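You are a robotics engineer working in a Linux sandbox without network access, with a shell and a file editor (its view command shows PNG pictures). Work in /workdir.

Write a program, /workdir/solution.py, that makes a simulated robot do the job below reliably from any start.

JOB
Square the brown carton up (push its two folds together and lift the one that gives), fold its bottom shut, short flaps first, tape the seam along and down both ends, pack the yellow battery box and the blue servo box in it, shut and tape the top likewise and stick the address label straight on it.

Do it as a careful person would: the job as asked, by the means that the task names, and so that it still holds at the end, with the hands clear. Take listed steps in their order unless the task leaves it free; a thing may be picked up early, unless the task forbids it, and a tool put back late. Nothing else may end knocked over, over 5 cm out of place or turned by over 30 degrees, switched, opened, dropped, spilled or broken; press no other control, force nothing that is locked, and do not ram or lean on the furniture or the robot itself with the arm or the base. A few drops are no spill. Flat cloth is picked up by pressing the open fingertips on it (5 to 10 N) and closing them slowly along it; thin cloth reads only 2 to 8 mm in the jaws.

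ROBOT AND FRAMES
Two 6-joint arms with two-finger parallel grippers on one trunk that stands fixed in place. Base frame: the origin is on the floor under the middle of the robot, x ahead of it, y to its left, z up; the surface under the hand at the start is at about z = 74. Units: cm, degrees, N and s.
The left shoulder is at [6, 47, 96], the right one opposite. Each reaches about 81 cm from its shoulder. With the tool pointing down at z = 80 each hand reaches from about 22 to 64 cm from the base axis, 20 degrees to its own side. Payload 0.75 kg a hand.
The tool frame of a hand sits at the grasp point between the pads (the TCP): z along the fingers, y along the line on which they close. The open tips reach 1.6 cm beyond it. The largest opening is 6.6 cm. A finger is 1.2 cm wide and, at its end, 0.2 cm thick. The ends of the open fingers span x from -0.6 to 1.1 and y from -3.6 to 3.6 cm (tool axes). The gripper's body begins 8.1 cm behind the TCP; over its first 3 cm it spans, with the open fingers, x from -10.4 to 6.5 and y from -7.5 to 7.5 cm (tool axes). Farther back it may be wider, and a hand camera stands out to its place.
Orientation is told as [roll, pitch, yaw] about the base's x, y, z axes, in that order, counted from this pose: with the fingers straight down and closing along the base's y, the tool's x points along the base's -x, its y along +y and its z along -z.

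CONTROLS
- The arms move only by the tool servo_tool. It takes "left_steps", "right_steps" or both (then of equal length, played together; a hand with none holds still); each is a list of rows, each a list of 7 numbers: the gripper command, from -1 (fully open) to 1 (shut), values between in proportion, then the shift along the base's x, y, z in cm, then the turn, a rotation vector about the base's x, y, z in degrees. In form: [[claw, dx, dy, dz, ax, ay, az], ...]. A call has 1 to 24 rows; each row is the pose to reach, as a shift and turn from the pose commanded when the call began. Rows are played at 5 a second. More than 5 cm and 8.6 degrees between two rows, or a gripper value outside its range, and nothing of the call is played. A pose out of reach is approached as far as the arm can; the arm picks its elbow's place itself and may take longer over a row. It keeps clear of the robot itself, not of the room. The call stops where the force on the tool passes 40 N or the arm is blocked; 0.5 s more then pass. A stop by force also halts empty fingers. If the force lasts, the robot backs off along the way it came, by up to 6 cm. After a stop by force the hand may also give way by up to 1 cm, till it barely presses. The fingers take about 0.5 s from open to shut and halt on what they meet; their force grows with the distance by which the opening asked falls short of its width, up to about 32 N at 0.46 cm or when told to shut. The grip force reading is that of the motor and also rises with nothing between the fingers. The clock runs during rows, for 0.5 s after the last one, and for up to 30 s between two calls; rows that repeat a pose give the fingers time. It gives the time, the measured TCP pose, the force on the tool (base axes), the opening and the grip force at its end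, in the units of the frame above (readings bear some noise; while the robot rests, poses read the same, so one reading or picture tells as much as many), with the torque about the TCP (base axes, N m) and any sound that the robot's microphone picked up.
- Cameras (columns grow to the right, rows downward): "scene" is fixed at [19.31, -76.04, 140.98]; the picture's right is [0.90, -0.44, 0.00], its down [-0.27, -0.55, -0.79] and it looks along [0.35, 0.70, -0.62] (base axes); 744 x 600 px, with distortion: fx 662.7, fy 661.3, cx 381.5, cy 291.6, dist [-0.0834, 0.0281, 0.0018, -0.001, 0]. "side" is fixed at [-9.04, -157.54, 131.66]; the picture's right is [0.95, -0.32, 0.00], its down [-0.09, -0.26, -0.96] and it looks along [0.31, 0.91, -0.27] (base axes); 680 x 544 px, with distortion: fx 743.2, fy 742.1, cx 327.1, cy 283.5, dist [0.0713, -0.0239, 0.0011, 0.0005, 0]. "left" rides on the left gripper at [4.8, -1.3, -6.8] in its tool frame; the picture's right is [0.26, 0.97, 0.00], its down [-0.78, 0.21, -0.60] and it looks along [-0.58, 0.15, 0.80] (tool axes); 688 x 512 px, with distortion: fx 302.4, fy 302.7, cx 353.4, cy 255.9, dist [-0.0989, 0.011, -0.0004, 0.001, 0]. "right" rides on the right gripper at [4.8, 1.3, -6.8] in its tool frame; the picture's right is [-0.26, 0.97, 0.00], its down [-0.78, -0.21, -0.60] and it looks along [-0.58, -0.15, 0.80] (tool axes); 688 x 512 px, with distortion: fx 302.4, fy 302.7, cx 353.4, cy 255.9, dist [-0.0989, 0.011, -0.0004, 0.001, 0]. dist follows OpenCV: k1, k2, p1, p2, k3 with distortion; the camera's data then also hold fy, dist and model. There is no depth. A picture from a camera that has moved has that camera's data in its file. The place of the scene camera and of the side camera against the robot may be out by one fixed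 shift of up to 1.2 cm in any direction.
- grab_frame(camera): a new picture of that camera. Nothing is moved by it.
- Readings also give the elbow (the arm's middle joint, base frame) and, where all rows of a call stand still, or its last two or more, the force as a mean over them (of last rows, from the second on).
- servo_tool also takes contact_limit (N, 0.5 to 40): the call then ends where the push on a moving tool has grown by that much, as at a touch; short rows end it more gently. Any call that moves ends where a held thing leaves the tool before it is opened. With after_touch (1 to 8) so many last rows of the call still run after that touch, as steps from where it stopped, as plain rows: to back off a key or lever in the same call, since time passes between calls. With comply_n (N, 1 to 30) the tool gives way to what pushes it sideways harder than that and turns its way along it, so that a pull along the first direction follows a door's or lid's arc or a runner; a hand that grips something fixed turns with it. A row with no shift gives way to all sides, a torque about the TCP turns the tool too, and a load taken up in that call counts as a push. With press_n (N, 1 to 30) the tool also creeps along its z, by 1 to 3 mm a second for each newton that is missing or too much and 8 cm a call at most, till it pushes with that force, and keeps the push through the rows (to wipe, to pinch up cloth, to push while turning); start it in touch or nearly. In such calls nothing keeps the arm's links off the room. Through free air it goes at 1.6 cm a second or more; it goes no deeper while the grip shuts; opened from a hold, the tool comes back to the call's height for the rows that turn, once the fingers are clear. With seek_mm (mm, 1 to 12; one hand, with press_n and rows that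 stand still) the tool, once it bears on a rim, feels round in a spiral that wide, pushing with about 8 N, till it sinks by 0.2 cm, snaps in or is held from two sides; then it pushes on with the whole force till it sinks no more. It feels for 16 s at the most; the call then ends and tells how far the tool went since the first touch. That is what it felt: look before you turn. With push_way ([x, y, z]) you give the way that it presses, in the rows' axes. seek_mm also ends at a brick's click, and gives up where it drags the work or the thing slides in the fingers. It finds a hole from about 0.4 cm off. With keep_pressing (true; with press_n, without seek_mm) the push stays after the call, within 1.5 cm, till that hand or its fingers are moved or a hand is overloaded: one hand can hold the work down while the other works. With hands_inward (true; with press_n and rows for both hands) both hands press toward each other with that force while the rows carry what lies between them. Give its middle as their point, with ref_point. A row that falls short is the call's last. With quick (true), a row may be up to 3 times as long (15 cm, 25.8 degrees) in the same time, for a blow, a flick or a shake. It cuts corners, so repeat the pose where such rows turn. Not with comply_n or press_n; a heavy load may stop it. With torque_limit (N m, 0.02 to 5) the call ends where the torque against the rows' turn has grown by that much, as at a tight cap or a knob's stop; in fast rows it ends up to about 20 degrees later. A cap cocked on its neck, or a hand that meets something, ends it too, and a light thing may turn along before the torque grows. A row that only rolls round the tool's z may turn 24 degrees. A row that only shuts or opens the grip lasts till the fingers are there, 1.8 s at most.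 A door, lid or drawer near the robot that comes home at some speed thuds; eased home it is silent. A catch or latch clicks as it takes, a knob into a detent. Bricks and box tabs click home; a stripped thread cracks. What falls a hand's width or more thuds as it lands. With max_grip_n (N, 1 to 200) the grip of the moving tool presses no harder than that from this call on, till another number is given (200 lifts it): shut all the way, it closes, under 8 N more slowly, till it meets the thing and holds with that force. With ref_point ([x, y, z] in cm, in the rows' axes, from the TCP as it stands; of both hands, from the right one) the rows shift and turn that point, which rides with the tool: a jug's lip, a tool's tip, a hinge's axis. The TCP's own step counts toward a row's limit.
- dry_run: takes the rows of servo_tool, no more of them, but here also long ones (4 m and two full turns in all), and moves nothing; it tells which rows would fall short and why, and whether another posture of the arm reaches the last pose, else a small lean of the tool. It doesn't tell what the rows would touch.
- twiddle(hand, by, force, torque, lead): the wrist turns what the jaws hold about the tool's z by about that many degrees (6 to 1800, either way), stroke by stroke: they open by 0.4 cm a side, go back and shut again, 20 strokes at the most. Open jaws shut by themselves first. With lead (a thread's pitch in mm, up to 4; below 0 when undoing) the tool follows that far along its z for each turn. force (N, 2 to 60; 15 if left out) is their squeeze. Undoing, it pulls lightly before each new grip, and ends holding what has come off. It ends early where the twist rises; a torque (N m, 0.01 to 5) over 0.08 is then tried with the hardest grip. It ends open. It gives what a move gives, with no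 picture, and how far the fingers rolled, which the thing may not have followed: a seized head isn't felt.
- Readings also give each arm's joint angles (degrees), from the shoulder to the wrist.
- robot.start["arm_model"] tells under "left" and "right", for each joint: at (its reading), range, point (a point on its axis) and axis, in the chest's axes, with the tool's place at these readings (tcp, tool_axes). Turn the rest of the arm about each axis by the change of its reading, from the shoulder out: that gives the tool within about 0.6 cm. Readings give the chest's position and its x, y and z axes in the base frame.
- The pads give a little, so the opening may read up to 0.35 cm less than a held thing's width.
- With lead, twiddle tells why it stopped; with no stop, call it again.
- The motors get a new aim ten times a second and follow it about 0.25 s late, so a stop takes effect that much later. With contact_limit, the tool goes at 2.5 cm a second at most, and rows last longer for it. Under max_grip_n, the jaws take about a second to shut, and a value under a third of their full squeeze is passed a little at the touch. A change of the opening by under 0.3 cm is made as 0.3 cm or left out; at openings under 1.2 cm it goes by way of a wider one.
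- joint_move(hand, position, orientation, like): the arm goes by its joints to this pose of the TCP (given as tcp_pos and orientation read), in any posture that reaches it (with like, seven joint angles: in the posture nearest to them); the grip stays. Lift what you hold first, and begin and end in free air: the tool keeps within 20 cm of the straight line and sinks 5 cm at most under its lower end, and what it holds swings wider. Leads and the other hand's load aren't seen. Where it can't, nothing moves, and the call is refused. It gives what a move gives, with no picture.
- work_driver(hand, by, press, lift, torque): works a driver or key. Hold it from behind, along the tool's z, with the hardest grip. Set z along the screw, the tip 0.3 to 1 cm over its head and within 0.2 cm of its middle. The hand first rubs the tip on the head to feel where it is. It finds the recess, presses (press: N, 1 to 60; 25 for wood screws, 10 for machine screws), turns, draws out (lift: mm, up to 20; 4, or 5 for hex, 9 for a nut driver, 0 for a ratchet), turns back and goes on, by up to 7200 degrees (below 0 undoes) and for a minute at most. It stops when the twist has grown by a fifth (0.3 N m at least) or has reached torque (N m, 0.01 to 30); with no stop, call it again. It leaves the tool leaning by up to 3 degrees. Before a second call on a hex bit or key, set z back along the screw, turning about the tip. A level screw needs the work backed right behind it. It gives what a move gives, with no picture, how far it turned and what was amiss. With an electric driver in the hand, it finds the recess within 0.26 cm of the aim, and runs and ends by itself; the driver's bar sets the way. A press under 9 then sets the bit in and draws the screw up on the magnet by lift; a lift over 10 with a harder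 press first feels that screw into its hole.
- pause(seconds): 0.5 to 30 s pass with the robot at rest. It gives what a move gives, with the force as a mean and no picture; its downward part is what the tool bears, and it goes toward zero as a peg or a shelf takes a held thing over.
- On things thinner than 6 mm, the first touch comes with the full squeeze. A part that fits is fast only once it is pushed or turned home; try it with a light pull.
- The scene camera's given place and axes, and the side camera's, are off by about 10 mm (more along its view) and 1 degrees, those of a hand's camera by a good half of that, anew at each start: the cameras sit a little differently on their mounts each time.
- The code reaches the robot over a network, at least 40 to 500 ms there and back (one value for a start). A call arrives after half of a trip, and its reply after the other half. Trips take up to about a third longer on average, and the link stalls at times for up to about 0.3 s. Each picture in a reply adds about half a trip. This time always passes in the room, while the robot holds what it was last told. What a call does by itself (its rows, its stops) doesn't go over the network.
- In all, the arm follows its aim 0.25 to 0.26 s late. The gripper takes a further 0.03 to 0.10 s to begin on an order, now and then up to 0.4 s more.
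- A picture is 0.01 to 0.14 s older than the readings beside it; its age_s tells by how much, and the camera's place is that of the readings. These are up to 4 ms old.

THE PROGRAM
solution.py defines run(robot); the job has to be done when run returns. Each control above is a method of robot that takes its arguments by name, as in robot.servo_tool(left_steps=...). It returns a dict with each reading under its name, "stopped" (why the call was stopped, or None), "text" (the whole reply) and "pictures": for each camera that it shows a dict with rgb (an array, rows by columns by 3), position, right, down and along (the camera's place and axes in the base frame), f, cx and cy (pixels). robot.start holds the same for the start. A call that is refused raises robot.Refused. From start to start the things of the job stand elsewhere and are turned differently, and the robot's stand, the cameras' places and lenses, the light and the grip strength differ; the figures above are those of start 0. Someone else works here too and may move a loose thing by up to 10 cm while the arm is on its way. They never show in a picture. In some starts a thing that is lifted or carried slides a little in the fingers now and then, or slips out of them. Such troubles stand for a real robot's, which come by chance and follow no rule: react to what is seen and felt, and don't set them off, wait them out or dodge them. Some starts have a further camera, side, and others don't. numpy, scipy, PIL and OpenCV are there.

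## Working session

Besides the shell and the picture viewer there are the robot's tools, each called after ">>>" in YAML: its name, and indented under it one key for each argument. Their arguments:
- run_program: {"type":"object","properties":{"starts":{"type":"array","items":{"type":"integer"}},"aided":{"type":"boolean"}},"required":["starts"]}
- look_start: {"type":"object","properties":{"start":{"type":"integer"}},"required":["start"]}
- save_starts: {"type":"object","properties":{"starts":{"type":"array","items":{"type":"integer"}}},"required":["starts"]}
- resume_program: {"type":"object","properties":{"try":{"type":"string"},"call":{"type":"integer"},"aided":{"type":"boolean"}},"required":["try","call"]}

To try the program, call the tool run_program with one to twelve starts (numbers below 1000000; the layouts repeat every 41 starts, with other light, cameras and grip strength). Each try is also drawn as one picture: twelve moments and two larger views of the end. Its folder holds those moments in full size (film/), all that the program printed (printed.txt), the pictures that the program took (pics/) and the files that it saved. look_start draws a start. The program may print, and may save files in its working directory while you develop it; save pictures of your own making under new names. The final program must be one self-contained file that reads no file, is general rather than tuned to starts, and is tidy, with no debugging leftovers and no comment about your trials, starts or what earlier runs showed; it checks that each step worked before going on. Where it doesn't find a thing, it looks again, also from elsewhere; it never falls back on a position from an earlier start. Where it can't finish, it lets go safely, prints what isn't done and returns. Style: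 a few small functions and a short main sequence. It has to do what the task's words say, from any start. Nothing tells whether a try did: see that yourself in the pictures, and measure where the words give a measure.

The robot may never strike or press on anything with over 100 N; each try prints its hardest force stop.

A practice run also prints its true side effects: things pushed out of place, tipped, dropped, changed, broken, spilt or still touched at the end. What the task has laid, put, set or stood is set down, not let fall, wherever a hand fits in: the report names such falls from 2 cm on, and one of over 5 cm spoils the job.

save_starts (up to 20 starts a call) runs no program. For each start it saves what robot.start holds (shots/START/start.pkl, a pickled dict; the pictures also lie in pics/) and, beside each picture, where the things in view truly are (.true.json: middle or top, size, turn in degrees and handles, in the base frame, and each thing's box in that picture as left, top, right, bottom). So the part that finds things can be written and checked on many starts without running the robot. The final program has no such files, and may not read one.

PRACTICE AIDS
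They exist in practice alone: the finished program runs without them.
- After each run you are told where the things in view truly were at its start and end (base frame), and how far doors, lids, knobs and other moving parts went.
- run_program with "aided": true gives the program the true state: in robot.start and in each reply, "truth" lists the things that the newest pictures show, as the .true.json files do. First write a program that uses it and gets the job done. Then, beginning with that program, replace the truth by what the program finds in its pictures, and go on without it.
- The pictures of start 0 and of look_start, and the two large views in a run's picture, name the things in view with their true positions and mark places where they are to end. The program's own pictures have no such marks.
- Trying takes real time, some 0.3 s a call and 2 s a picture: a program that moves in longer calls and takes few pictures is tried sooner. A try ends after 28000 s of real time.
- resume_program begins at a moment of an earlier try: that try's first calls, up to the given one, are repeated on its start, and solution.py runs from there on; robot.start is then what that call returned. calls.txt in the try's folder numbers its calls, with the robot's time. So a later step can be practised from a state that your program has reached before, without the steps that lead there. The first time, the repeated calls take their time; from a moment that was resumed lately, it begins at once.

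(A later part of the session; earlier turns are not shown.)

```bash
cd /workdir; cat src/e_clear.py src/z_dev.py; cat e.py b.sh l.sh o.py
```

```text
# ---------------------------------------------------------------- making room

FINDERS = {'carton': find_flat_carton, 'gun': find_gun, 'label': find_label,
           'yellow': lambda views: find_box(views, 'yellow'), 'blue': lambda views: find_box(views, 'blue')}
SWEEP = {'left': [(38, 20), (48, 12), (36, 4)], 'right': [(42, -12), (52, -25), (38, -35), (46, -50), (38, -65)]}
GUN_GRIP = (-5.2, -1.7, 0.8)        # on the gun's handle, next to the roll


def locate(bot, name, finder=None):
    """Looks for a thing where it was last seen, and else all over the table."""
    finder = finder or FINDERS[name]
    places = [(arm, xy) for arm in bot.arms for xy in SWEEP[arm.side]]
    if bot.places.get(name) is not None:
        xy = bot.places[name][:2]
        places.sort(key=lambda place: np.linalg.norm(place[1] - xy))
        places.insert(0, (bot.L if xy[1] > 6 else bot.R, xy))
    for arm, xy in places:
        make_way(bot, arm)
        pose = finder(look(bot, arm, point(xy, TABLE + 2), 32 if name in ('gun', 'carton') else 27))
        if pose is not None:
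            bot.places[name] = pose
            versus(name, pose)  #DEV
            return Frame(pose)
    raise Trouble(f'the {name} thing is not to be seen')


def make_way(bot, arm):
    """The other hand stands aside, and this one is high."""
    other = bot.L if arm is bot.R else bot.R
    if abs(other.p[1]) < 30:
        stand_aside(bot, other)
    if arm.p[2] < 88:
        rise(bot, arm, height=89)


def take_stock(bot):
    views = survey(bot)
    for name, finder in FINDERS.items():
        bot.places[name] = finder(views)
    gauge(bot)  #DEV
    for name in FINDERS:
        if bot.places[name] is None:
            locate(bot, name)
    corners = lying_carton(np.append(bot.places['carton'], 2)[None])
    row = min(-43, corners[..., 1].min() - 5)
    bot.parking = {'blue': (34, row, 0), 'yellow': (47, row, 0), 'gun': (45, min(row - 15, bot.places['gun'][1]), 0)}


def grip_gun(bot, roll):
    """The right hand takes the gun by its handle, with its camera turned by that much. Gives where the gun lay."""
    arm, gun = bot.R, locate(bot, 'gun')
    for _ in range(3):
        p, R = gun.at(*GUN_GRIP), turn(UP, gun.pose[2] + roll) @ DOWN
        bot.travel({arm: (p + 11 * UP, R, OPEN)})
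        seen = best_fit([photo(bot, arm)], GUN, [gun.pose])
        if seen is not None and np.linalg.norm(seen[:2] - gun.pose[:2]) < 1:
            bot.reach({arm: [(p + 4.5 * UP, R, 4.6)]})
            bot.check(bot.move(arm, p, step=1))
            if not 1.6 < bot.grip(arm, SHUT) < 2.7:
                raise Trouble('the gun is not in the fingers')
            return gun
        gun = locate(bot, 'gun')
    raise Trouble('the gun is not where it was seen')


def let_go(bot, arm, opening, height=89):
    bot.grip(arm, opening)
    bot.check(bot.move(arm, arm.aim - 5 * arm.aim_R[:, 2], step=1.5, free=True))
    rise(bot, arm, height=height)


def slide_gun(bot, goal):
    """Slides the gun over the table to a place. Gives where it lay."""
    was = grip_gun(bot, 0)
    bot.check(bot.move(bot.R, Frame(goal).at(*GUN_GRIP) + 0.3 * UP, turn(UP, goal[2]) @ DOWN, step=1.5))
    let_go(bot, bot.R, 4.6)
    bot.places['gun'] = np.array(goal, float)
    if np.any(np.abs(locate(bot, 'gun').pose - goal) > (2.5, 2.5, 12)):
        raise Trouble('the gun has not followed')
    return was.pose


def park_gun(bot):
    bot.places.setdefault('home', bot.places['gun'])
    was = slide_gun(bot, bot.parking['gun'])
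    if np.linalg.norm(was[:2] - bot.places['home'][:2]) < 12:
        bot.places['home'] = was


def clearance(bot, points, but):
    """How far the points keep from the table and from the things on it, but one."""
    blocks = [(bot.places[c], block(size)) for c, size in BOXES.items() if c != but and c in bot.places]
    gaps = [points[:, 2] - TABLE + 0.5]
    for pose, faces in blocks + [(bot.places['label'], LABEL), (bot.places['label'], FEEDER[1:])]:
        low, high = faces.min((0, 1)), faces.max((0, 1))
        local = Frame(pose).local(points)
        gaps.append(np.maximum(low - local, local - high).max(1))
    return np.min(gaps)


def box_hold(box, colour, foot, pitch, shift=0.0, roll=0.0):
    """The hand's pose on a box that it takes across, tipped along the box by pitch and across it by roll."""
    R = turn(box.u, roll) @ turn(box.v, pitch) @ turn(UP, box.pose[2]) @ DOWN
    return box.at(shift, 0, foot + BOXES[colour][2] - 1.9), R


def plan_grasp(bot, colour, foot):
    """The hand and its hold that take a box most upright and clear of other things; best the right hand."""
    options = []
    for arm, half, pitch, roll, shift in itertools.product(bot.arms, (0, 180), range(-45, 46, 15), range(-20, 21, 10),
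                                                           (0, -1, 1)):
        box, hold = Frame(bot.places[colour] + (0, 0, half)), (pitch, shift * (BOXES[colour][0] / 4 - 0.7))
        p, R = box_hold(box, colour, foot, *hold, roll)
        if min(arm.slack(p - back * R[:, 2], R) for back in (0, 8)) > 4 and arm.joints(p, R)[4] > 12:
            hand = np.concatenate([hand_points(p - back * R[:, 2], R, BOXES[colour][1] + 1.6) for back in (0, 2)])
            cost = abs(pitch) / 12 + abs(roll) / 4 + abs(shift) + 5 * (arm is bot.L) + abs(arm.joints(p, R)[5]) / 200
            options.append((cost + 15 * max(0, 1 - clearance(bot, hand, colour)), arm, box, hold, roll))
    if not options:
        raise Trouble(f'the {colour} box is out of reach')
    print('   grasp', [(round(o[0], 1), o[1].side, o[3], o[4]) for o in sorted(options, key=lambda o: o[0])[:2]])  #DEV
    return min(options, key=lambda o: o[0])[1:]


def pick_box(bot, colour, foot, plan=plan_grasp):
    """Finds a box and lifts it a little. Gives the hand and its hold."""
    size = BOXES[colour]
    for _ in range(4):
        locate(bot, colour, lambda views: find_box(views, colour, foot))
        arm, box, hold, roll = plan(bot, colour, foot)
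        p, R = box_hold(box, colour, foot, *hold, roll)
        make_way(bot, arm)
        bot.travel({arm: (p - 8 * R[:, 2] + (4 + abs(hold[0]) / 15) * UP, R, OPEN)})
        bot.reach({arm: [(p - 7 * R[:, 2],)]})
        seen = best_fit([photo(bot, arm)], block(size, foot=foot), [box.pose])
        if seen is not None and np.all(np.abs(seen - box.pose) < (1, 1, 8)):
            p, R = box_hold(Frame(seen), colour, foot, *hold, roll)
            bot.reach({arm: [(p - 3.5 * R[:, 2], R, size[1] + 1.6)]})
            bot.check(bot.move(arm, p, step=0.8))
            if abs(bot.grip(arm, SHUT, 15) - size[1]) > 0.6:
                raise Trouble(f'the {colour} box is not in the fingers')
            back = -heading(bot.places['label'][2] + 90)
            bot.check(bot.go({arm: [(p + 3 * UP,), (p + 3.5 * UP + 1.5 * back,), (p + 4.5 * UP + 2 * back,)]}, step=1))
            return arm, hold
    raise Trouble(f'the {colour} box is not where it was seen')


def put_box(bot, arm, colour, hold, places):
    """Carries the box low to the first of the places (pose, foot) that the hand reaches well, and sets it down."""
    start = arm.aim, arm.aim_R, arm.grip
    for pose, foot in places:
        p, R = box_hold(Frame(pose), colour, foot, *hold)
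        path = interpolate({arm: start}, {arm: [(point(p, arm.aim[2]), R), (p + 1.2 * UP,)]}, 2, 4)[arm]
        angles = [arm.joints(*stop[:2]) for stop in path]
        if min(arm.slack(*stop[:2]) for stop in path) > 2 and np.abs(np.diff(angles, axis=0)).max() < 25:
            bot.check(bot.play({arm: path}, free=True))
            bot.check(bot.move(arm, p - 0.2 * UP, step=0.5))
            let_go(bot, arm, BOXES[colour][1] + 1.6)
            bot.places[colour] = np.array(pose, float)
            return foot
    bot.move(arm, arm.aim - 4.3 * UP, step=1)
    raise Trouble(f'there is no way to carry the {colour} box')


def handover_places(bot, colour):
    """Free places that both hands reach, wholly on the flat carton or wholly off it."""
    carton, options = Frame(bot.places['carton']), []
    for pose in itertools.product(range(30, 42, 2), range(-8, 9, 2), range(-180, 180, 30)):
        corners = placed(block(np.add(BOXES[colour], (1, 1, 0))), np.array([pose]))[0, 0]
        on = np.all(np.abs(carton.local(corners)[:, :2] - (7, 0)) < (17, 11.5), axis=1)
        if corners[:, 0].min() > 27 and clearance(bot, np.vstack([corners, corners.mean(0)]) - UP, colour) > 2:
            far = np.hypot(pose[0] - 6, abs(pose[1]) + 47)
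            options.append((far + 12 * (on.any() and not on.all()) + abs(wrap(pose[2] - 40, 180)) / 30, pose, on.mean()))
    return [(pose, 1.1 * share) for _, pose, share in sorted(options)]


def park_box(bot, colour):
    """Takes a box out of the way to where the right hand can fetch it, by way of the left hand if need be."""
    foot = 0.0
    for _ in range(3):
        arm, hold = pick_box(bot, colour, foot)
        if arm is bot.R:
            x, y, _ = bot.parking[colour]
            put_box(bot, arm, colour, hold, [((x, y, a), 0.0) for a in (0, 180, 20, 160, -20, -160, 45, 135)])
            return
        foot = put_box(bot, arm, colour, hold, handover_places(bot, colour))
    raise Trouble(f'the right hand does not get at the {colour} box')


def park_boxes(bot):
    for colour in sorted(BOXES, key=lambda c: bot.places[c][0] + bot.places[c][1]):
        if bot.places[colour][1] > bot.parking[colour][1] + 3:
            park_box(bot, colour)

# ---------------------------------------------------------------- development helpers
import pickle, os, builtins, time, traceback, io
np.set_printoptions(precision=2, suppress=True, linewidth=200)
def print(*a, **k):
    with open('log.txt', 'a') as f: builtins.print(*a, file=f, **k)
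TRUTH = {}
class Spy:
    def __init__(s, robot, calls=0):
        s.r, s.calls, s.start, s.Refused = robot, calls, robot.start, robot.Refused; s.see(robot.start); s.time = 0
    def see(s, r):
        for t in r.get('truth') or []: TRUTH[t['name'].replace('brown carton ', '')] = dict(t, call=s.calls)
    def __getattr__(s, name):
        def f(**kw):
            s.calls += 1; r = getattr(s.r, name)(**kw); s.see(r); s.time = r.get('time_s', s.time)
            more = [l[:160] for l in r['text'].split('\n') if 'heard' in l or 'reach' in l or 'left the' in l or 'slid' in l]
            if r.get('stopped') or more: print(f'    ![{s.calls}]', (r.get('stopped') or '')[:130], *more)
            return r
        return f
def _plain(o, memo):
    """program objects as plain data"""
    if isinstance(o, Spy): return None
    if type(o).__name__ in ('Arm', 'Bot', 'View', 'Job', 'Carton', 'Thing', 'Frame'):
        if id(o) not in memo:
            memo[id(o)] = d = {'__c': type(o).__name__}
            d.update({k: _plain(v, memo) for k, v in o.__dict__.items() if k not in ('cache', 'reply')})
        return memo[id(o)]
    if isinstance(o, dict): return {k: _plain(v, memo) for k, v in o.items()}
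    if isinstance(o, (list, tuple)): return type(o)(_plain(v, memo) for v in o)
    return o
def _alive(o, memo):
    if isinstance(o, dict) and '__c' in o:
        if id(o) not in memo:
            memo[id(o)] = x = object.__new__(globals()[o['__c']])
            x.__dict__.update({k: _alive(v, memo) for k, v in o.items() if k != '__c'})
        return memo[id(o)]
    if isinstance(o, dict): return {k: _alive(v, memo) for k, v in o.items()}
    if isinstance(o, (list, tuple)): return type(o)(_alive(v, memo) for v in o)
    return o
def keep(tag, what):
    k = len([f for f in os.listdir('.') if f.endswith('.pk')])
    pickle.dump((_plain(what, {}), TRUTH), open(f'{k:02}_{tag}.pk', 'wb'))
def fetch(path):
    what, truth = pickle.load(open(path, 'rb')); return _alive(what, {}), truth
def shot(bot, tag, cams=('scene', 'side')):
    for c in cams:
        try: cv2.imwrite(f'{bot.robot.calls:03}_{tag}_{c}.png', bot.robot.grab_frame(camera=c)['pictures'][c]['rgb'][..., ::-1])
        except bot.robot.Refused: bot.robot.calls -= 0
def draw(v, faces, im=None):
    im = v.rgb[..., ::-1].copy() if im is None else im
    for f in faces:
        for a, b in zip(f, np.roll(f, -1, 0)):
            P = a + np.linspace(0, 1, max(2, int(np.linalg.norm(b - a) * 2)))[:, None] * (b - a)
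            for u in v.project(P)[~hidden(v.p, P, faces)]: cv2.circle(im, tuple(np.round(u * 8).astype(int)), 6, (0, 160, 0), -1, cv2.LINE_AA, 3)
    return im
def tpose(name, T=None):
    t = (T or TRUTH).get(name); return None if t is None else np.array([*t['centre'][:2], t['yaw']])
NAMES = {'carton': 'brown carton', 'gun': 'red tape gun', 'label': 'address label', 'yellow': 'yellow battery box', 'blue': 'blue servo box'}
GAUGE = [np.zeros(3)]
def mapped(p):
    g = GAUGE[0]; p = np.array(p, float); return point((turn(UP, g[2]) @ point(p, 0))[:2] + g[:2], p[2])
def gauge(bot):
    ns = [n for n in NAMES if bot.places[n] is not None and NAMES[n] in TRUTH]
    def res(g):
        GAUGE[0] = g; return np.concatenate([(mapped(TRUTH[NAMES[n]]['centre']) - bot.places[n])[:2] for n in ns])
    if ns:
        r = least_squares(res, np.zeros(3), loss='soft_l1', f_scale=0.3); GAUGE[0] = bot.gauge = r.x; print('gauge', r.x, ns, r.fun)
def versus(name, pose):
    t = TRUTH.get(NAMES[name])
    if t: print('   seen', name, pose, 'err', (pose - mapped(t['centre']))[:2], round(wrap(pose[2] - t['yaw'] - GAUGE[0][2], 180), 1), 'z', t['centre'][2])
def tr(bot, tag=''):
    s = f'[{bot.robot.calls}] {tag}'
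    for a in bot.arms:
        if a.p[2] < 99: s += f' {a.side[0].upper()}{a.p.round(1)} lag{(a.aim - a.p).round(1)} F{a.force.round().astype(int)}'
    for n, t in sorted(TRUTH.items()):
        if 'now' in t and abs(t['now']) > 0.9 and n not in ('back wall', 'right wall'): s += f' {"".join(w[0] for w in n.split())}={t["now"]:.0f}'
    t = TRUTH.get('brown carton')
    if t: s += f' C{mapped(t["centre"]).round(1)} {t["yaw"] + GAUGE[0][2]:.0f} t{t.get("tilt")}'
    print(s)
def begin(robot, path=None):
    if path is None: return Bot(Spy(robot))
    bot, T = fetch(glob_('/workdir/runs/' + path)); TRUTH.update(T); bot.robot = Spy(robot, bot.calls); GAUGE[0] = getattr(bot, 'gauge', np.zeros(3)); bot.reply = robot.start
    return bot
def glob_(p):
    import glob; return sorted(glob.glob(p))[-1]
def ck(bot, tag):
    bot.pause(); bot.calls = bot.robot.calls; keep('ck_' + tag, bot); print('CKPT', tag, 'call', bot.calls, 'time', bot.robot.time)
def steps(bot, *fs):
    for f in fs:
        print('==', f.__name__)
        try: f(bot)
        except Exception as e:
            print('FAILED', repr(e), traceback.format_exc().split('\n')[-7:-2:2] if isinstance(e, Trouble) else traceback.format_exc()); tr(bot); shot(bot, 'fail', ('scene', 'side', 'left', 'right')); return False
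        ck(bot, f.__name__)
    return True
def run(robot):
    bot = begin(robot); steps(bot, take_stock, park_gun, park_boxes)
#!/bin/bash
cd /workdir; cat src/[a-y]_*.py src/z_dev.py "$@" > solution.py; python3 -c "import solution"
#!/bin/bash
# l.sh [n] : print the last run's logs
cd /workdir; n=${1:-$(ls runs | sort -V | tail -1 | cut -d_ -f1)}; for d in runs/${n}_*; do echo "### $d"; grep -v -E "${SKIP:-^NOTHING}" $d/log.txt | cut -c1-${CUT:-220} | tail -n ${N:-200}; done
import glob,sys,json
exec(''.join(open(f).read() for f in sorted(glob.glob('/workdir/src/?_*.py')))); print=builtins.print
```

```bash
cd /workdir; for r in 035 036 037 038; do echo "#### $r"; ls -d runs/${r}_*; f=$(ls runs/${r}_*/solution.py | head -1); sed -n '/^def run(/,$p' $f; done
```

```text
#### 035
runs/035_start13
def run(robot):
    b = Bot(robot); L, R = b.L, b.R
    x = restore(b, '029_start13/ck_a.pkl'); c, u = x['c'], x['u']; h = np.cross(UP, u)
    def P(a, d, z): return c + a * u + d * h + z * UP
    def tp(a, T=TIP): t = a.p + a.R @ T - c; return np.array([t @ u, t @ h, t[2]])
    e = np.radians(47); RR = tool(h * np.cos(e) - UP * np.sin(e), -UP)
    b.move(R, R.p + 3 * UP, free=True)
    b.move(R, P(14, -13.5, 2) - RR @ TIP, RR, SHUT, free=True); b.press(R, 3); z0 = tp(R)[2]; print(tp(R))
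    b.move(R, P(14, -13.5, z0 + 1) - RR @ TIP, RR, free=True)
    b.grab('right')
    for d, z in ((-13, .15), (-11.1, .15), (-10.9, 1.5), (-10, 3), (-9, 4.2), (-9.5, 1.2)):
        b.move(R, P(14, d, z0 + z) - RR @ TIP, RR, step=0.4); print(d, z, tp(R), R.force, truth(b)['back bottom flap']['now'])
    if truth(b)['back bottom flap']['now'] > -3: return
    b.press(R, 12, keep=True); sf(b, 'pin'); print(tp(R))
    snap(b, 'a', ['right', 'side'])
    b.move(L, L.p + 8 * UP - 3 * X + 3 * Y, free=True); sf(b)
    p = R.p; d = np.array([-1, -8, 0])
    b.play({R: [(p, RR, SHUT)] * 2 + [(p + k / 12 * d, RR, SHUT) for k in range(1, 13)] + [(p + d, RR, SHUT)] * 3}, press_n=13, push_way=[0, 0, -1], keep_pressing=True)
    c, u, h = frame(b); sf(b, 'slid'); print(tp(R))
    e = np.radians(45); tipL = np.array([0, 3.4, 1.6]); RL = tool(u * np.cos(e) - UP * np.sin(e), -UP)
    b.travel({L: (P(-12.5, -3, 7) - RL @ tipL, RL, OPEN)})
    b.move(L, P(-12.5, -3, 3) - RL @ tipL, RL, free=True); b.press(L, 3); zl = tp(L, tipL)[2]; print(zl)
    b.move(L, P(-12.5, -3, zl + 1) - RL @ tipL, RL, free=True)
    b.move(L, P(-12.5, -3, zl + 0.1) - RL @ tipL, RL, step=0.4)
    b.move(L, P(-9, -3, zl + 0.1) - RL @ tipL, RL, step=0.4); sf(b, 'under'); print(tp(L, tipL))
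    ckpt(b, 'a', c=c, u=u, zl=zl)
    for al in (10, 20, 30, 40, 50):
        t = np.radians(al)
        b.move(L, P(10 - 18.5 * np.cos(t), -3, zl + 18.5 * np.sin(t)) - RL @ tipL, RL, step=0.6); sf(b, al); print(tp(L, tipL))
    snap(b, 'b', ['left', 'side'])
    b.go({L: [(P(10 - 19 * np.cos(t), -3, zl + 19 * np.sin(t)) - RL @ tipL, RL) for t in np.radians([35, 20, 5])] + [(P(-13, -3, zl + 2) - RL @ tipL, RL)]}, step=1); sf(b, 'rel')
    b.go({R: [(R.p + 0.8 * UP, None), (R.p - 3 * h + 2 * UP, None)]}, free=True); sf(b, 'out'); b.pause(5); sf(b, 'out'); tr(b)
    ckpt(b, 'b', c=c, u=u, zl=zl)
#### 036
runs/036_start13
def run(robot):
    b = Bot(robot); L, R = b.L, b.R
    x = restore(b, '031_start13/ck_a.pkl'); b.grab('right'); b.pause(); c, u, h = frame(b)
    def P(a, d, z): return c + a * u + d * h + z * UP
    def tp(a, T=TIP): t = a.p + a.R @ T - c; return np.array([t @ u, t @ h, t[2]])
    e = np.radians(47); RR = tool(h * np.cos(e) - UP * np.sin(e), -UP)
    b.move(R, R.p - 5.5 * h + UP + 4 * u, free=True)
    b.move(R, P(15, -14, 2) - RR @ TIP, RR, SHUT, free=True)
    b.move(R, P(15, -9, 1.0) - RR @ TIP, RR, step=0.6, free=True)
    b.press(R, 14, keep=True); sf(b, 'pin'); print(tp(R)); tr(b)
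    b.move(L, L.p + 8 * UP - 3 * X + 3 * Y, free=True); sf(b); c, u, h = frame(b)
    e = np.radians(45); tipL = np.array([0, 3.4, 1.6]); RL = tool(u * np.cos(e) - UP * np.sin(e), -UP)
    b.travel({L: (P(-12, -3, 9) - RL @ tipL, RL, OPEN)})
    b.move(L, P(-12, -3, 3) - RL @ tipL, RL, free=True); b.press(L, 3); zl = tp(L, tipL)[2]; print(zl)
    b.move(L, P(-12, -3, zl + 1) - RL @ tipL, RL, free=True)
    b.move(L, P(-12, -3, zl + 0.1) - RL @ tipL, RL, step=0.4)
    b.move(L, P(-9, -3, zl + 0.1) - RL @ tipL, RL, step=0.4); sf(b, 'under'); print(tp(L, tipL))
    ckpt(b, 'a', c=c, u=u, zl=zl)
    def at(al, r=18.7): t = np.radians(al); return P(10 - r * np.cos(t), -3, zl + r * np.sin(t)) - RL @ tipL, RL
    for top in (20, 30, 40):
        b.go({L: [at(al) for al in range(5, top + 1, 5)]}, step=0.8); sf(b, top); print(tp(L, tipL))
        b.go({L: [at(al) for al in range(top - 5, -1, -5)]}, step=1.5); sf(b, 'rel')
    b.move(L, P(-13, -3, zl + 2) - RL @ tipL, RL); sf(b)
    b.go({R: [(R.p + 0.8 * UP, None), (R.p - 4 * h + 2 * UP, None)]}, free=True); sf(b, 'out'); b.pause(5); sf(b, 'out'); tr(b)
    ckpt(b, 'b', c=c, u=u, zl=zl)
#### 037
runs/037_start13
def run(robot):
    b = Bot(robot); L, R = b.L, b.R
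    x = restore(b, '036_start13/ck_b.pkl'); c, u, h = frame(b)
    def P(a, d, z): return c + a * u + d * h + z * UP
    def tp(a, T=TIP): t = a.p + a.R @ T - c; return np.array([t @ u, t @ h, t[2]])
    def pose(tip, Rm): return tip - 1.6 * Rm[:, 2], Rm
    b.go({R: [(R.aim_p + 1.2 * UP, None), (R.aim_p - 4.5 * h + 2.5 * UP, None)]}, free=True); sf(b, 'out'); print(tp(R))
    b.go({R: [(R.aim_p + 12 * UP - h, None)], L: [(L.aim_p + 10 * UP, None)]}, free=True); b.pause(3); c, u, h = frame(b); sf(b, 'out')
    RL = tool(-UP + 0.8 * u, h); RR = tool(-UP - 0.2 * u, -h)
    print(joints('left', *pose(P(-12, 0, 1), RL)), joints('right', *pose(P(26, 0, 1), RR)))
    b.travel({L: (*pose(P(-11.5, -3, 9), RL), OPEN), R: (*pose(P(26, -3, 14), RR), OPEN)})
    b.go({L: [pose(P(-11.5, -1, 3), RL)], R: [pose(P(26, -1, 2), RR)]}, free=True)
    for a in (L, R): b.press(a, 3)
    zl, zr = tp(L)[2], tp(R)[2]; print(tp(L), tp(R))
    b.go({L: [pose(P(-11.5, -1, zl + 1), RL)], R: [pose(P(26, -1, zr + 1), RR)]}, free=True)
    b.go({L: [pose(P(-11.5, -1, zl + .1), RL)], R: [pose(P(26, -1, zr + .2), RR)]}, step=0.5)
    snap(b, 'a', ['left', 'right']); c, u, h = frame(b); sf(b)
    ckpt(b, 'a', c=c, u=u, zl=zl, zr=zr)
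    def at(th, s, pre): t = np.radians(th); return {L: [pose(P(-10.2 + s, -1, zl + .1), RL)], R: [pose(P(10.4 + s - pre + 14 * np.cos(t), -1, zr - 0.6 + 14 * np.sin(t)), RR)]}
    for th, s, pre in ((4, 0, 0), (4, 0, 1.2), (8, 0, 2), (15, 0, 2.2), (25, 1, 2.2), (40, 2, 2.2), (55, 4, 2.2), (70, 5, 2.2), (85, 6, 2.2)):
        b.go(at(th, s, pre), step=0.6); sf(b, th)
    snap(b, 'b', ['side', 'scene'])
    ckpt(b, 'b', c=c, u=u, zl=zl, zr=zr)
#### 038
runs/038_start13
def run(robot):
    b = Bot(robot); L, R = b.L, b.R
    x = restore(b, '037_start13/ck_b.pkl'); c, u, zl, zr = x['c'], x['u'], x['zl'], x['zr']; h = np.cross(UP, u); b.grab('scene')
    def P(a, d, z): return c + a * u + d * h + z * UP
    def pose(tip, Rm): return tip - 1.6 * Rm[:, 2], Rm
    RL = tool(-UP + 0.8 * u, h); RR = tool(-UP - 0.2 * u, -h)
    def at(th, s, pre): t = np.radians(th); return pose(P(10.4 + s - pre + 14 * np.cos(t), -1, zr - 0.9 + 14 * np.sin(t)), RR)
    b.go({R: [at(th, 6, 0) for th in (80, 70, 60, 50, 40, 30)]}, step=1); sf(b, 'rel'); b.pause(5); sf(b, 'rel')
    b.go({R: [at(th, 6, 2) for th in (40, 50, 60, 70, 80, 90, 100, 105)]}, step=1); sf(b, 'sq'); b.pause(20); sf(b, 'held')
    b.go({R: [at(th, 6, 0) for th in (90, 80, 70, 60, 50, 40, 30)]}, step=1); sf(b, 'rel'); b.pause(5); sf(b, 'rel')
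    snap(b, 'b', ['side', 'scene'])
    ckpt(b, 'b', c=c, u=u, zl=zl, zr=zr)
```

```bash
cd /workdir; for r in 044 046; do echo "#### $r"; f=$(ls runs/${r}_*/solution.py | head -1); sed -n '/^def run(/,$p' $f; done; CUT=200 ./l.sh 044 | head -60
```

```text
#### 044
def run(robot):
    b = Bot(robot); L, R = b.L, b.R
    x = restore(b, '038_start13/ck_b.pkl'); zr = x['zr']; b.grab('scene'); b.pause()
    c, u, h = frame(b)
    def P(a, d, z): return c + a * u + d * h + z * UP
    RR = tool(-UP - 0.3 * u, -h)
    def at(th, pre): t = np.radians(th); return P(10.17 - 1.8 + 14.35 * np.cos(t), 0, 0.35 + 14.35 * np.sin(t) - pre) - 1.6 * RR[:, 2], RR
    b.go({R: [(R.aim_p + 10 * UP, RR), at(64, -3)]}, free=True); sf(b, 'above')
    b.go({R: [at(64, 0)] + [at(th, 0.9) for th in (70, 80, 90, 98)]}, step=0.7); sf(b, 'drag')
    b.go({L: [(L.aim_p - 4 * u + UP, None), (L.aim_p - 14 * u + 14 * UP, None)]}); sf(b, 'L away')
    for m in (120, 130, 140):
        b.go({R: [at(th, 0.9) for th in range(100, m + 1, 5)]}, step=0.7); sf(b, f'over {m}')
        b.go({R: [at(th, 0.9) for th in range(m, 89, -5)] + [at(90, -2)]}, step=0.7); sf(b, f'rest')
        if truth(b)['left wall']['now'] > 86: break
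        c, u, h = frame(b); th0 = truth(b)['left wall']['now']
        b.go({R: [at(th0, -2), at(th0, 0)] + [at(th, 0.9) for th in np.linspace(th0 + 4, 98, 4)]}, step=0.7); sf(b, 'drag')
    snap(b, 'b', ['side', 'scene'])
    ckpt(b, 'b')
#### 046
def run(robot):
    b = Bot(robot); L, R = b.L, b.R
    restore(b, '044_start13/ck_b.pkl'); b.grab('scene'); b.pause()
    c, u, h = frame(b); yaw0 = np.degrees(np.arctan2(u[1], u[0]))
    piv0 = c + 11.55 * h; piv1 = np.array([38 - 7.35, -12, 74.])
    def at(al, be, piv, yaw, depth=4.5, lift=0):
        u = turn(UP, yaw) @ X; h = np.cross(UP, u); A = turn(-u, al)
        H = piv + A @ (-16.1 * h + 14.5 * UP) + lift * UP
        z = turn(-u, be) @ h
        return H - depth * z, tool(z, np.cross(z, u) * SG)
    for SG in (1, -1):
        print(SG, [joints('right', *at(*a)).round() for a in ((0, 32, piv0, yaw0), (50, 105, piv1, -90), (90, 90, piv1, -90))], at(0, 32, piv0, yaw0)[1][:, 0])
    SG = max((1, -1), key=lambda s: 0)
    sl = {}
    for SG in (1, -1): sl[SG] = min(slack('right', *at(*a)) for a in ((0, 32, piv0, yaw0), (50, 105, piv1, -90), (90, 90, piv1, -90)))
    SG = max(sl, key=sl.get); print(sl)
    b.move(R, R.aim_p + 8 * UP)
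    b.travel({R: (*at(0, 32, piv0, yaw0, 11, 3), OPEN)})
    b.go({R: [at(0, 32, piv0, yaw0, 10), at(0, 32, piv0, yaw0)]}, step=1.5); b.move(R, grip=SHUT); b.pause(); sf(b, 'pinch'); print(R.width)
    snap(b, 'a', ['side'])
    for al, be, t in ((10, 50, .3), (20, 65, .6), (30, 80, .9), (40, 95, 1), (50, 105, 1), (60, 105, 1), (70, 100, 1), (80, 95, 1), (90, 90, 1)):
        b.go({R: [at(al, be, piv0 + (piv1 - piv0) * t, yaw0 + (-90 - yaw0) * t, lift=0.2)]}, step=1.2, ang=4); tr(b, f'{al} F{R.force.round()}')
        if al in (40, 70): snap(b, f'a{al}', ['side'])
    b.move(R, grip=OPEN); b.move(R, R.aim_p + 8 * UP); tr(b, 'free'); snap(b, 'b', ['side'])
    ckpt(b, 'b')
### runs/044_start13
[112] above  L[42.68  2.91 76.74] F[-1.  4.  6.] R[ 49.67 -23.13  91.36] F[-9. -4. -1.] ang [63.8, 63.8] [46.7, -8.4, 74.2] -79.0 tilt 0
[113] drag  L[42.67  2.92 76.71] F[-1.  6.  6.] R[ 48.13 -14.77  90.5 ] F[-8. -4.  8.] ang [99.9, 99.9] [46.9, -8.5, 74.2] -77.0 tilt 0
[114] L away  L[39.78 16.34 90.88] F[ 7. -5. -2.] R[ 48.12 -14.66  90.48] F[-8. -3.  8.] ang [100.3, 100.3] [46.9, -8.6, 74.2] -77.0 tilt 0
[115] over 120  L[39.75 16.44 90.89] F[ 6. -5. -3.] R[46.82 -9.38 88.27] F[-8. -4.  5.] ang [124.5, 124.5] [46.9, -8.6, 74.2] -77.0 tilt 0
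[116] rest  L[39.68 16.48 90.9 ] F[ 5. -4. -3.] R[ 48.5  -17.24  92.  ] F[-0.  0. -4.] ang [73.8, 73.8] [47.4, -11.4, 74.2] -78.0 tilt 0
[118] drag  L[39.66 16.51 90.97] F[ 3. -1. -2.] R[ 48.95 -18.19  89.45] F[-8. -6.  1.] ang [64.8, 64.8] [45.6, -5.7, 74.2] -75.0 tilt 0
[119] over 130  L[39.66 16.53 91.01] F[ 4. -3. -1.] R[ 47.74 -11.56  86.23] F[-7. -9.  3.] ang [42.4, 42.4] [42.5, 0.1, 74.2] -69.0 tilt 0
[120] rest  L[39.65 16.57 91.07] F[ 3. -2. -2.] R[ 49.42 -20.26  92.02] F[-1. -1. -5.] ang [48.1, 48.1] [42.8, 0.0, 74.2] -71.0 tilt 0
[122] drag  L[39.64 16.6  91.16] F[ 2. -1. -2.] R[45.19 -6.33 90.63] F[-8. -7.  9.] ang [97.4, 97.4] [42.7, 0.1, 74.2] -70.0 tilt 0
[123] over 140  L[39.64 16.59 91.19] F[ 2. -2. -1.] R[43.55  1.28 86.74] F[-12. -24.  20.] ang [135.0, 135.0] [43.6, -2.9, 74.2] -71.0 tilt 0
[125] rest  L[39.66 16.61 91.26] F[ 1. -1. -2.] R[45.88 -8.61 91.7 ] F[-1. -1. -4.] ang [89.4, 89.4] [43.7, -6.9, 74.2] -74.0 tilt 0
CKPT b call 127
```

```bash
cd /workdir; for r in 047 049 056 062 065; do echo "#### $r"; f=$(ls runs/${r}_*/solution.py | head -1); sed -n '/^def run(/,$p' $f; done; cat tp.py gun.py e_flip.py
```

```text
#### 047
def run(robot):
    b = Bot(robot); L, R = b.L, b.R
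    restore(b, '046_start13/ck_b.pkl'); b.grab('scene'); b.pause()
    c, u, w = body(b); print(c, u)
    def at(a, th, rad=4.2, out=0.0, up=0):
        s = 1 if a is R else -1; t = np.radians(th); lean = np.radians(35 - 20 * th / 135)
        d = -s * u * np.sin(t) + UP * np.cos(t); n = s * u * np.cos(t) + UP * np.sin(t)
        tip = c + s * 10.17 * u + 4.2 * UP + rad * d + (0.3 + out) * n + up * UP
        z = -s * u * np.sin(lean) - UP * np.cos(lean)
        return tip - 1.6 * z, tool(z, -u), SHUT
    for a in (L, R): print([joints(a.side, *at(a, t)[:2]).round() for t in (0, 135)])
    b.move(R, R.aim_p + 3 * UP + 14 * u)
    b.travel({a: at(a, 0, out=4, up=5) for a in (L, R)})
    b.go({a: [at(a, 0, out=2)] for a in (L, R)}, free=True); snap(b, 'a', ['side'])
    for th in (30, 60, 90, 110, 125, 140):
        b.go({a: [at(a, th - 15), at(a, th)] for a in (L, R)}, step=0.5); tr(b, f'{th} F{L.force.round()}{R.force.round()}', [])
    snap(b, 'b', ['side', 'right'])
    b.go({a: [at(a, 110), at(a, 80), at(a, 80, up=8)] for a in (L, R)}, step=0.8); tr(b, 'free')
    snap(b, 'c', ['right', 'side'])
    ckpt(b, 'b')
#### 049
def run(robot):
    b = Bot(robot); L, R = b.L, b.R
    restore(b, '047_start13/ck_b.pkl'); b.grab('scene'); b.pause()
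    c, u, w = body(b)
    def at(a, mid, depth, g):
        s = 1 if a is R else -1
        z = unit(-UP + 0.2 * w); tip = c + s * (10.17 - mid) * u + (4.2 - depth) * UP + 1.0 * w
        return tip - 1.6 * z, tool(z, -u), g
    print([joints(a.side, *at(a, 1.5, 3, 0)[:2]).round() for a in (L, R)])
    b.go({a: [at(a, 1.2, -5, OPEN)] for a in (L, R)}, free=True)
    for wd in (1.8, 1.3, 0.8):
        b.go({a: [at(a, 1.2, -1, OPEN), at(a, 0.6, 3.2, OPEN)] for a in (L, R)}, step=0.7); tr(b, f'down F{L.force.round()}{R.force.round()}', [])
        b.go({a: [at(a, 0.5, 3.2, G(g)) for g in np.linspace(6, wd, 8)] + [at(a, 0.5, 3.2, G(wd))] * 3 for a in (L, R)}); tr(b, f'{wd} {L.width} {R.width} {b.last["left_grasp_force"]} {b.last["right_grasp_force"]}', [])
        if wd == 1.3: snap(b, 'a', ['side'])
        b.go({a: [at(a, 0.5, 3.2, G(g)) for g in np.linspace(wd, 5, 4)] + [at(a, 1, 0, OPEN), at(a, 1.2, -3, OPEN)] for a in (L, R)}, step=0.7); tr(b, 'free')
        ckpt(b, f'w{wd}')
#### 056
def run(robot):
    b = Bot(robot); L, R = b.L, b.R
    restore(b, '051_start13/ck_t.pkl'); b.grab('scene'); b.pause()
    c, u, w = body(b); u = -u; w = np.cross(UP, u); print(c, u)      # u far, w left
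    def on(s, th, rad, out=0.0, up=0):
        t = np.radians(th); d = -s * w * np.sin(t) + UP * np.cos(t); n = s * w * np.cos(t) + UP * np.sin(t)
        return c + s * 7.17 * w + 4.55 * UP + rad * d + (0.3 + out) * n + up * UP - 4.5 * u
    T = turn(u, 8); p = on(-1, -10, 5.5) + 4.5 * u; R0 = T @ R.aim_R
    b.move(R, R=R0); b.move(R, p); b.move(R, grip=SHUT); b.pause()
    T = turn(UP, -20); c1 = np.array([37, -11, c[2]]); b.move(R, c1 + T @ (p - c) + 0.3 * UP, T @ R0, step=1, ang=3)
    bear(b, R, 10); tr(b, f'R holds {R.force} {R.width}')
    c, u, w = body(b); u = -u; w = np.cross(UP, u)
    e = np.radians(28); d = turn(UP, 10) @ -w; Rl = tool(d * np.cos(e) - UP * np.sin(e), -np.cross(UP, d))
    Rr = tool(w * np.sin(0.7) - UP * np.cos(0.7), u)
    r = lambda tip: (tip - 1.6 * Rr[:, 2], Rr, OPEN)
    l = lambda tip: (tip - Rl @ [-0.6, 0, 1.6], Rl, SHUT)
    b.travel({L: l(on(1, 0, 4.5, 6, 1))}); st(b, 'L', 'L')
    b.go({L: [l(on(1, 0, 4.5, 2))]}, free=True)
    b.go({L: [l(on(1, t, 3.7)) for t in range(0, 81, 10)]}, step=0.7); tr(b, f'L 80 {L.force}')
    print(bear(b, L, 16), L.aim_p); tr(b, f'L press {L.force} {L.p}')
    b.move(R, grip=-0.3); b.move(R, R.aim_p + 6 * UP); b.move(R, R.aim_p - 6 * w, free=True)
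    c, u, w = body(b); u = -u; w = np.cross(UP, u)
    PR = best(R, [r(on(-1, -10, 5, 4, 3)), r(on(-1, -10, 5, 2))] + [r(on(-1, t, 4.7)) for t in range(-10, 81, 15)])
    b.travel({R: PR[0]})
    b.go({R: PR[1:]}, step=0.7); tr(b, f'R folded {R.force}'); print(bear(b, R, 16), R.aim_p); tr(b, f'R down {R.force} {R.p}')
    snap(b, 'b', ['left'])
    ckpt(b, 'a')
    z = L.p[2]; p = L.aim_p.copy(); p[2] = z + 0.8
    b.move(L, p, step=0.7); tr(b, f'L up {L.p}')
    c, u, w = body(b); u = -u; w = np.cross(UP, u)
    p = l(on(-1, 90, 5.2))[0]; p[2] = z + 0.8
    b.move(L, p, step=0.7); tr(b, f'L slid {L.force} {L.p}')
    print(bear(b, L, 22), L.aim_p); tr(b, f'L press {L.force} {L.p}', [])
    b.move(R, R.aim_p + 8 * UP - 4 * w, free=True); tr(b, 'R off'); snap(b, 'c', ['side', 'left'])
    ckpt(b, 'b')
    b.move(R, R.aim_p + 4 * UP - 8 * Y); b.travel({R: (np.array([40, -44, 95.]), DOWN, OPEN)}); b.grab('right'); b.pause(); gt(b, 'above')
    t = truth(b)['red tape gun']; g0 = np.array(t['centre']); G0 = turn(UP, t['yaw'])
    grip = np.array([-4.8, -1.7, -0.5]); GR = DOWN
    b.move(R, g0 + G0 @ grip + 8 * UP, G0 @ GR, -0.5, free=True)
    b.move(R, g0 + G0 @ grip, step=1); gt(b, 'down')
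    b.move(R, grip=SHUT); b.pause(1); gt(b, 'shut')
    b.move(R, R.aim_p + 32 * UP, step=1.5); b.grab('side'); b.pause(); gt(b, 'lifted')
    GR = turn(Y, -32) @ DOWN; grip = np.array([-4.9, -1.7, 0]) + 0.5 * GR[:, 2]
    c, u, w = body(b); u = -u; w = np.cross(UP, u); psi = np.degrees(np.arctan2(u[1], u[0])); top = c + 4.9 * UP
    def at(al, up, phi=78, side=0):
        G = gun_R(psi, phi); return top + al * u + up * UP + side * w + G @ (grip - ROLLER), G @ GR
    b.go({R: [at(14, 5, side=-15), at(14, 5)]}, step=1.5, ang=4, free=True); b.grab('side'); b.pause(); gt(b, 'hang'); print(top + 14 * u + 5 * UP, at(14, 5)[0] - gun_R(psi, 78) @ grip)
    snap(b, 'd', ['side', 'left', 'scene']); b.pause(); st(b)
    ckpt(b, 'c')
#### 062
def run(robot):
    global GR, GRIP
    b = Bot(robot); L, R = b.L, b.R
    restore(b, '056_start13/ck_b.pkl'); b.pause()
    b.move(R, R.aim_p + 4 * UP - 8 * Y); b.travel({R: (np.array([40, -44, 95.]), DOWN, OPEN)}); b.grab('right'); b.pause(); gt(b, 'above')
    t = truth(b)['red tape gun']; g0 = np.array(t['centre']); G0 = turn(UP, t['yaw'])
    grip = np.array([-5.2, -1.7, -0.5]); p = g0 + G0 @ grip
    Rg = max([turn(UP, d) @ G0 @ DOWN @ FLIP for d in (0, -3, 3, -6, 6)], key=lambda r: min(slack('right', p, r), 2)); print(joints('right', p, Rg))
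    b.travel({R: (p + 10 * UP, Rg, -0.5)})
    b.move(R, p, step=1); gt(b, 'down'); snap(b, 'a', ['right'])
    b.move(R, grip=SHUT); b.pause(1); gt(b, 'shut')
    for k in range(4):
        b.move(R, R.aim_p + 7 * UP, step=1.5); gt(b, 'lifted')
    snap(b, 'b', ['right', 'side']); b.pause(); t = truth(b)['red tape gun']; pivot = t['tilt'] - 5
    GR = turn(Y, -pivot) @ DOWN @ FLIP; GRIP = np.array([-5.2, -1.7, 0]) + 0.5 * GR[:, 2]
    j = Job(b)
    b.travel({R: (*j.at(14, 7, 78, -12), SHUT)}); j.go((14, 7), step=2); gt(b, 'hang'); snap(b, 'c', ['right', 'side'])
    ckpt(b, 'a', pivot=pivot)
#### 065
def run(robot):
    b = Bot(robot); L, R = b.L, b.R
    restore(b, '062_start13/ck_a.pkl'); b.grab('side'); b.pause()
    j = Job(b)
    j.go((14.5, 2), (14.5, -3.5), step=1.5)
    j.go((10, -3.5)); j.go((10, 4), (8, 4)); j.go((7, 1.5)); j.go((1, 0.7, 75))
    z = L.p[2]; p = L.aim_p.copy(); p[2] = z + 2; b.move(L, p, step=0.7)
    p = j.top + 0 * j.u + 5.3 * j.w - L.aim_R @ [-0.6, 0, 1.6]; p[2] = z + 2; b.move(L, p); bear(b, L, 18); tr(b, 'L aside')
    for al in (-3, -6, -9, -10.5, -11.5): j.go((al, 0.3, 72), step=1)
    snap(b, 'a', ['left']); ckpt(b, 'a')
    j.go((-12.5, 2, 72)); j.go((-13.5, 2, 60), (-14, 1.5, 45), (-14.5, 1, 28), step=1); snap(b, 'b', ['left', 'side']); ckpt(b, 'b')
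    j.go((-14.5, -1, 28))
    for al in (-13, -12, -11, -10, -9):
        j.go((al, -1, 28))
    snap(b, 'c', ['side', 'left'])
    for up in (-3, -5, -7): j.go((-9, up, 28))
    snap(b, 'd', ['side']); ckpt(b, 'c')
    j.go((-15, -6.5, 28))
    j.go((-18, 0, 40)); j.go((-18, 6, 60))
    b.move(L, L.aim_p + 9 * UP + 8 * j.w, free=True)
    c = j.top - 4.9 * UP; at_ = c - 10 * j.u + 2 * UP; frm = c - 22 * j.u + 10 * j.w + 8 * UP
    j.go((-5, 8, 78, -20), step=2.5)
    p, Rm = look_pose('left', at_, frm, np.cross(UP, at_ - frm)); b.travel({L: (p + 6 * UP, Rm, OPEN)}); b.move(L, p); snap(b, 'e', ['left', 'side'])
GR = turn(Y, -38) @ DOWN @ FLIP; GRIP = np.array([-5.2, -1.7, 0]) + 0.5 * GR[:, 2]
def troller(b):
    t = truth(b)['red tape gun']; return np.array(t['centre']) + b.R.R @ GR.T @ ROLLER, t['foot_top_z'][0]
def extra(b):
    return [l for l in b.last['text'].split('\n') if not l.startswith(('left', 'right', 'chest', 'time_s', 'stopped in', 'stops so'))] or ''
class Job:
    def __init__(s, b):
        s.b = b; c, u, w = body(b); s.u = -u; s.w = np.cross(UP, s.u); s.psi = np.degrees(np.arctan2(s.u[1], s.u[0])); s.top = c + 4.9 * UP
    def at(s, al, up, phi=78, side=0):
        G = gun_R(s.psi, phi); return s.top + al * s.u + up * UP + side * s.w + G @ (GRIP - ROLLER), G @ GR
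    def rep(s, tag):
        b = s.b; R = b.R; p, z = troller(b); d = p - s.top
        print(f'[{b.calls}] {tag} roller al {d @ s.u:.1f} side {d @ s.w:.1f} up {d[2]:.1f} ({z + 1.2 - s.top[2]:.1f}) F {R.force @ s.u:.1f} {R.force @ s.w:.1f} {R.force[2]:.1f} w {R.width} q {R.q.round()} carton {body(b)[0]}', extra(b))
    def go(s, *p, **k):
        s.b.go({s.b.R: [s.at(*a) for a in p]}, lead=False, **{'step': 0.6, 'ang': 3, **k}); s.rep(p[-1])
ROLLER = np.array([14.15, -5.05, 0])
def gun_R(psi, phi):
    s = turn(UP, psi) @ X; f = np.radians(phi)
    gx = np.cos(f) * s - np.sin(f) * UP; gy = np.sin(f) * s + np.cos(f) * UP
    return np.column_stack([gx, gy, np.cross(gx, gy)])
def gt(b, tag=''):
    t = truth(b).get('red tape gun'); print(f'[{b.calls}]', tag, b.R.p, b.R.force.round(1), b.R.torque, b.R.width, t and (t['centre'], t['yaw'], t['tilt'], t['foot_top_z']), [(n, v) for n, v in truth(b).items() if 'tape' in n and 'gun' not in n] or '', [l for l in b.last['text'].split('\n') if 'sound' in l or 'hear' in l] or '')
def body(b):
    """centre (at table), u, w (front wall -> back wall, horizontal) of a standing carton"""
    T = truth(b)
    if not all(n in T for n in ('left wall', 'right wall')):
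        for cam in ('scene', 'side', 'right', 'left'):
            b.grab(cam)
        b.pause(); T = truth(b)
    l, r = np.array(T['left wall']['centre']), np.array(T['right wall']['centre'])
    u = unit((r - l) * [1, 1, 0]); c = (l + r) / 2
    return c, u, np.cross(UP, u)
def G(w): return 1 - 2 * w / 6.6
FLIP = np.diag([-1.0, -1.0, 1.0])
def best(a, poses):
    """the poses, or the same with the hand rolled half a turn, whichever is better for the joints"""
    def cost(ps):
        qs = [joints(a.side, p[0], p[1]) for p in ps]
        if any(q is None for q in qs): return 1e9
        return max(abs(q[5]) for q in qs) + max([np.abs(q - r).max() for q, r in zip(qs, qs[1:])] + [0])
    return min([poses, [(p[0], p[1] @ FLIP, *p[2:]) for p in poses]], key=cost)
def hold(b, a, depth, touch=4, way=-UP):
    """touch, then command a known depth further"""
    b.press(a, touch, way, rows=8); p = a.p
    b.move(a, a.aim_p + depth * way, step=0.6, lead=False)
    return p
def bear(b, a, force, way=-UP, most=5):
    """the tool goes on along the way until it pushes with that force"""
    gone = 0
    while gone < most:
        miss = force + a.force @ way
        if miss < 0.5 and gone: break
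        d = float(np.clip(miss / 10, 0.3, 1.0)); gone += d
        if b.move(a, a.aim_p + d * way, step=0.5): break
    return a.p
def clamp(m, w, sg, e, roll, half):
    z = -sg * w; x = turn(w, roll) @ UP; R = np.column_stack([x, np.cross(z, x), z])
    R = turn(R[:, 1], -e * np.sign(x[2])) @ R
    return m + sg * w * half - R @ [0, 0, 1.6], R
def run(robot):
    b = Bot(robot); L, R = b.L, b.R
    restore(b, '060_start13/ck_a.pkl'); b.grab('side'); b.pause()
    c, u, w = body(b); u = -u; w = -w
    off = {a: [np.zeros(3), np.eye(3)] for a in (L, R)}
    def both(z, e, roll, half):
        m = np.array([c[0], c[1], z]); return {L: clamp(m, w, 1, e, roll, half), R: clamp(m, w, -1, e, roll, half)}
    def go(*pts, fix=False, **k):
        ps = [both(*p) for p in pts]; b.go({a: [(p[a][0] + off[a][0], off[a][1] @ p[a][1]) for p in ps] for a in (L, R)}, **k)
        err = {a: (a.p + 1.6 * a.R[:, 2] - ps[-1][a][0] - 1.6 * ps[-1][a][1][:, 2], rotvec(a.R @ ps[-1][a][1].T)) for a in (L, R)}
        if fix:
            for a in (L, R):
                d = -err[a][0]; off[a][0] = off[a][0] + 0.8 * (d - w * (d @ w)); off[a][1] = ps[-1][a][1] @ a.R.T @ off[a][1]
        T = truth(b); t = T['brown carton']
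        print(b.calls, np.round(pts[-1], 1), *[np.round(v, 1) for a in (L, R) for v in err[a]], 'F', round(L.force @ w), round(R.force @ w), t['centre'], T['back wall']['centre'], t['yaw'], t['tilt'])
    b.go({a: [(a.aim_p + UP * max(0, 100 - a.aim_p[2]),)] for a in (L, R)})
    b.travel({a: (*p, OPEN) for a, p in both(99, 8, 15, 11).items()})
    go((85.6, 8, 15, 10), free=True); half = 8.0
    while half > 6.3:
        go((85.6, 8, 15, half), step=0.6)
        if (L.force - R.force) @ w / 2 > 13: break
        half -= 0.3
    go((88, 8, 15, half), step=1, fix=True); go((95, 0, 15, half), step=1.5, fix=True); snap(b, 'b', ['side'])
    for r in (-30, -75, -120, -165): go((95, 0, r + 22, half), (95, 0, r, half), fix=True)
    go((84, 10, -165, half), step=1.5, fix=True); snap(b, 'e', ['side'])
    go((80.3, 10, -165, half), step=0.7); snap(b, 'f', ['side']); go((79.8, 20, -165, half + 0.3), step=0.7)
    off = {a: [np.zeros(3), np.eye(3)] for a in (L, R)}
    go((80.5, 25, -165, 10), step=0.7); go((98, 25, -165, 13), free=True); tr(b, 'end'); ckpt(b, 'a')
```

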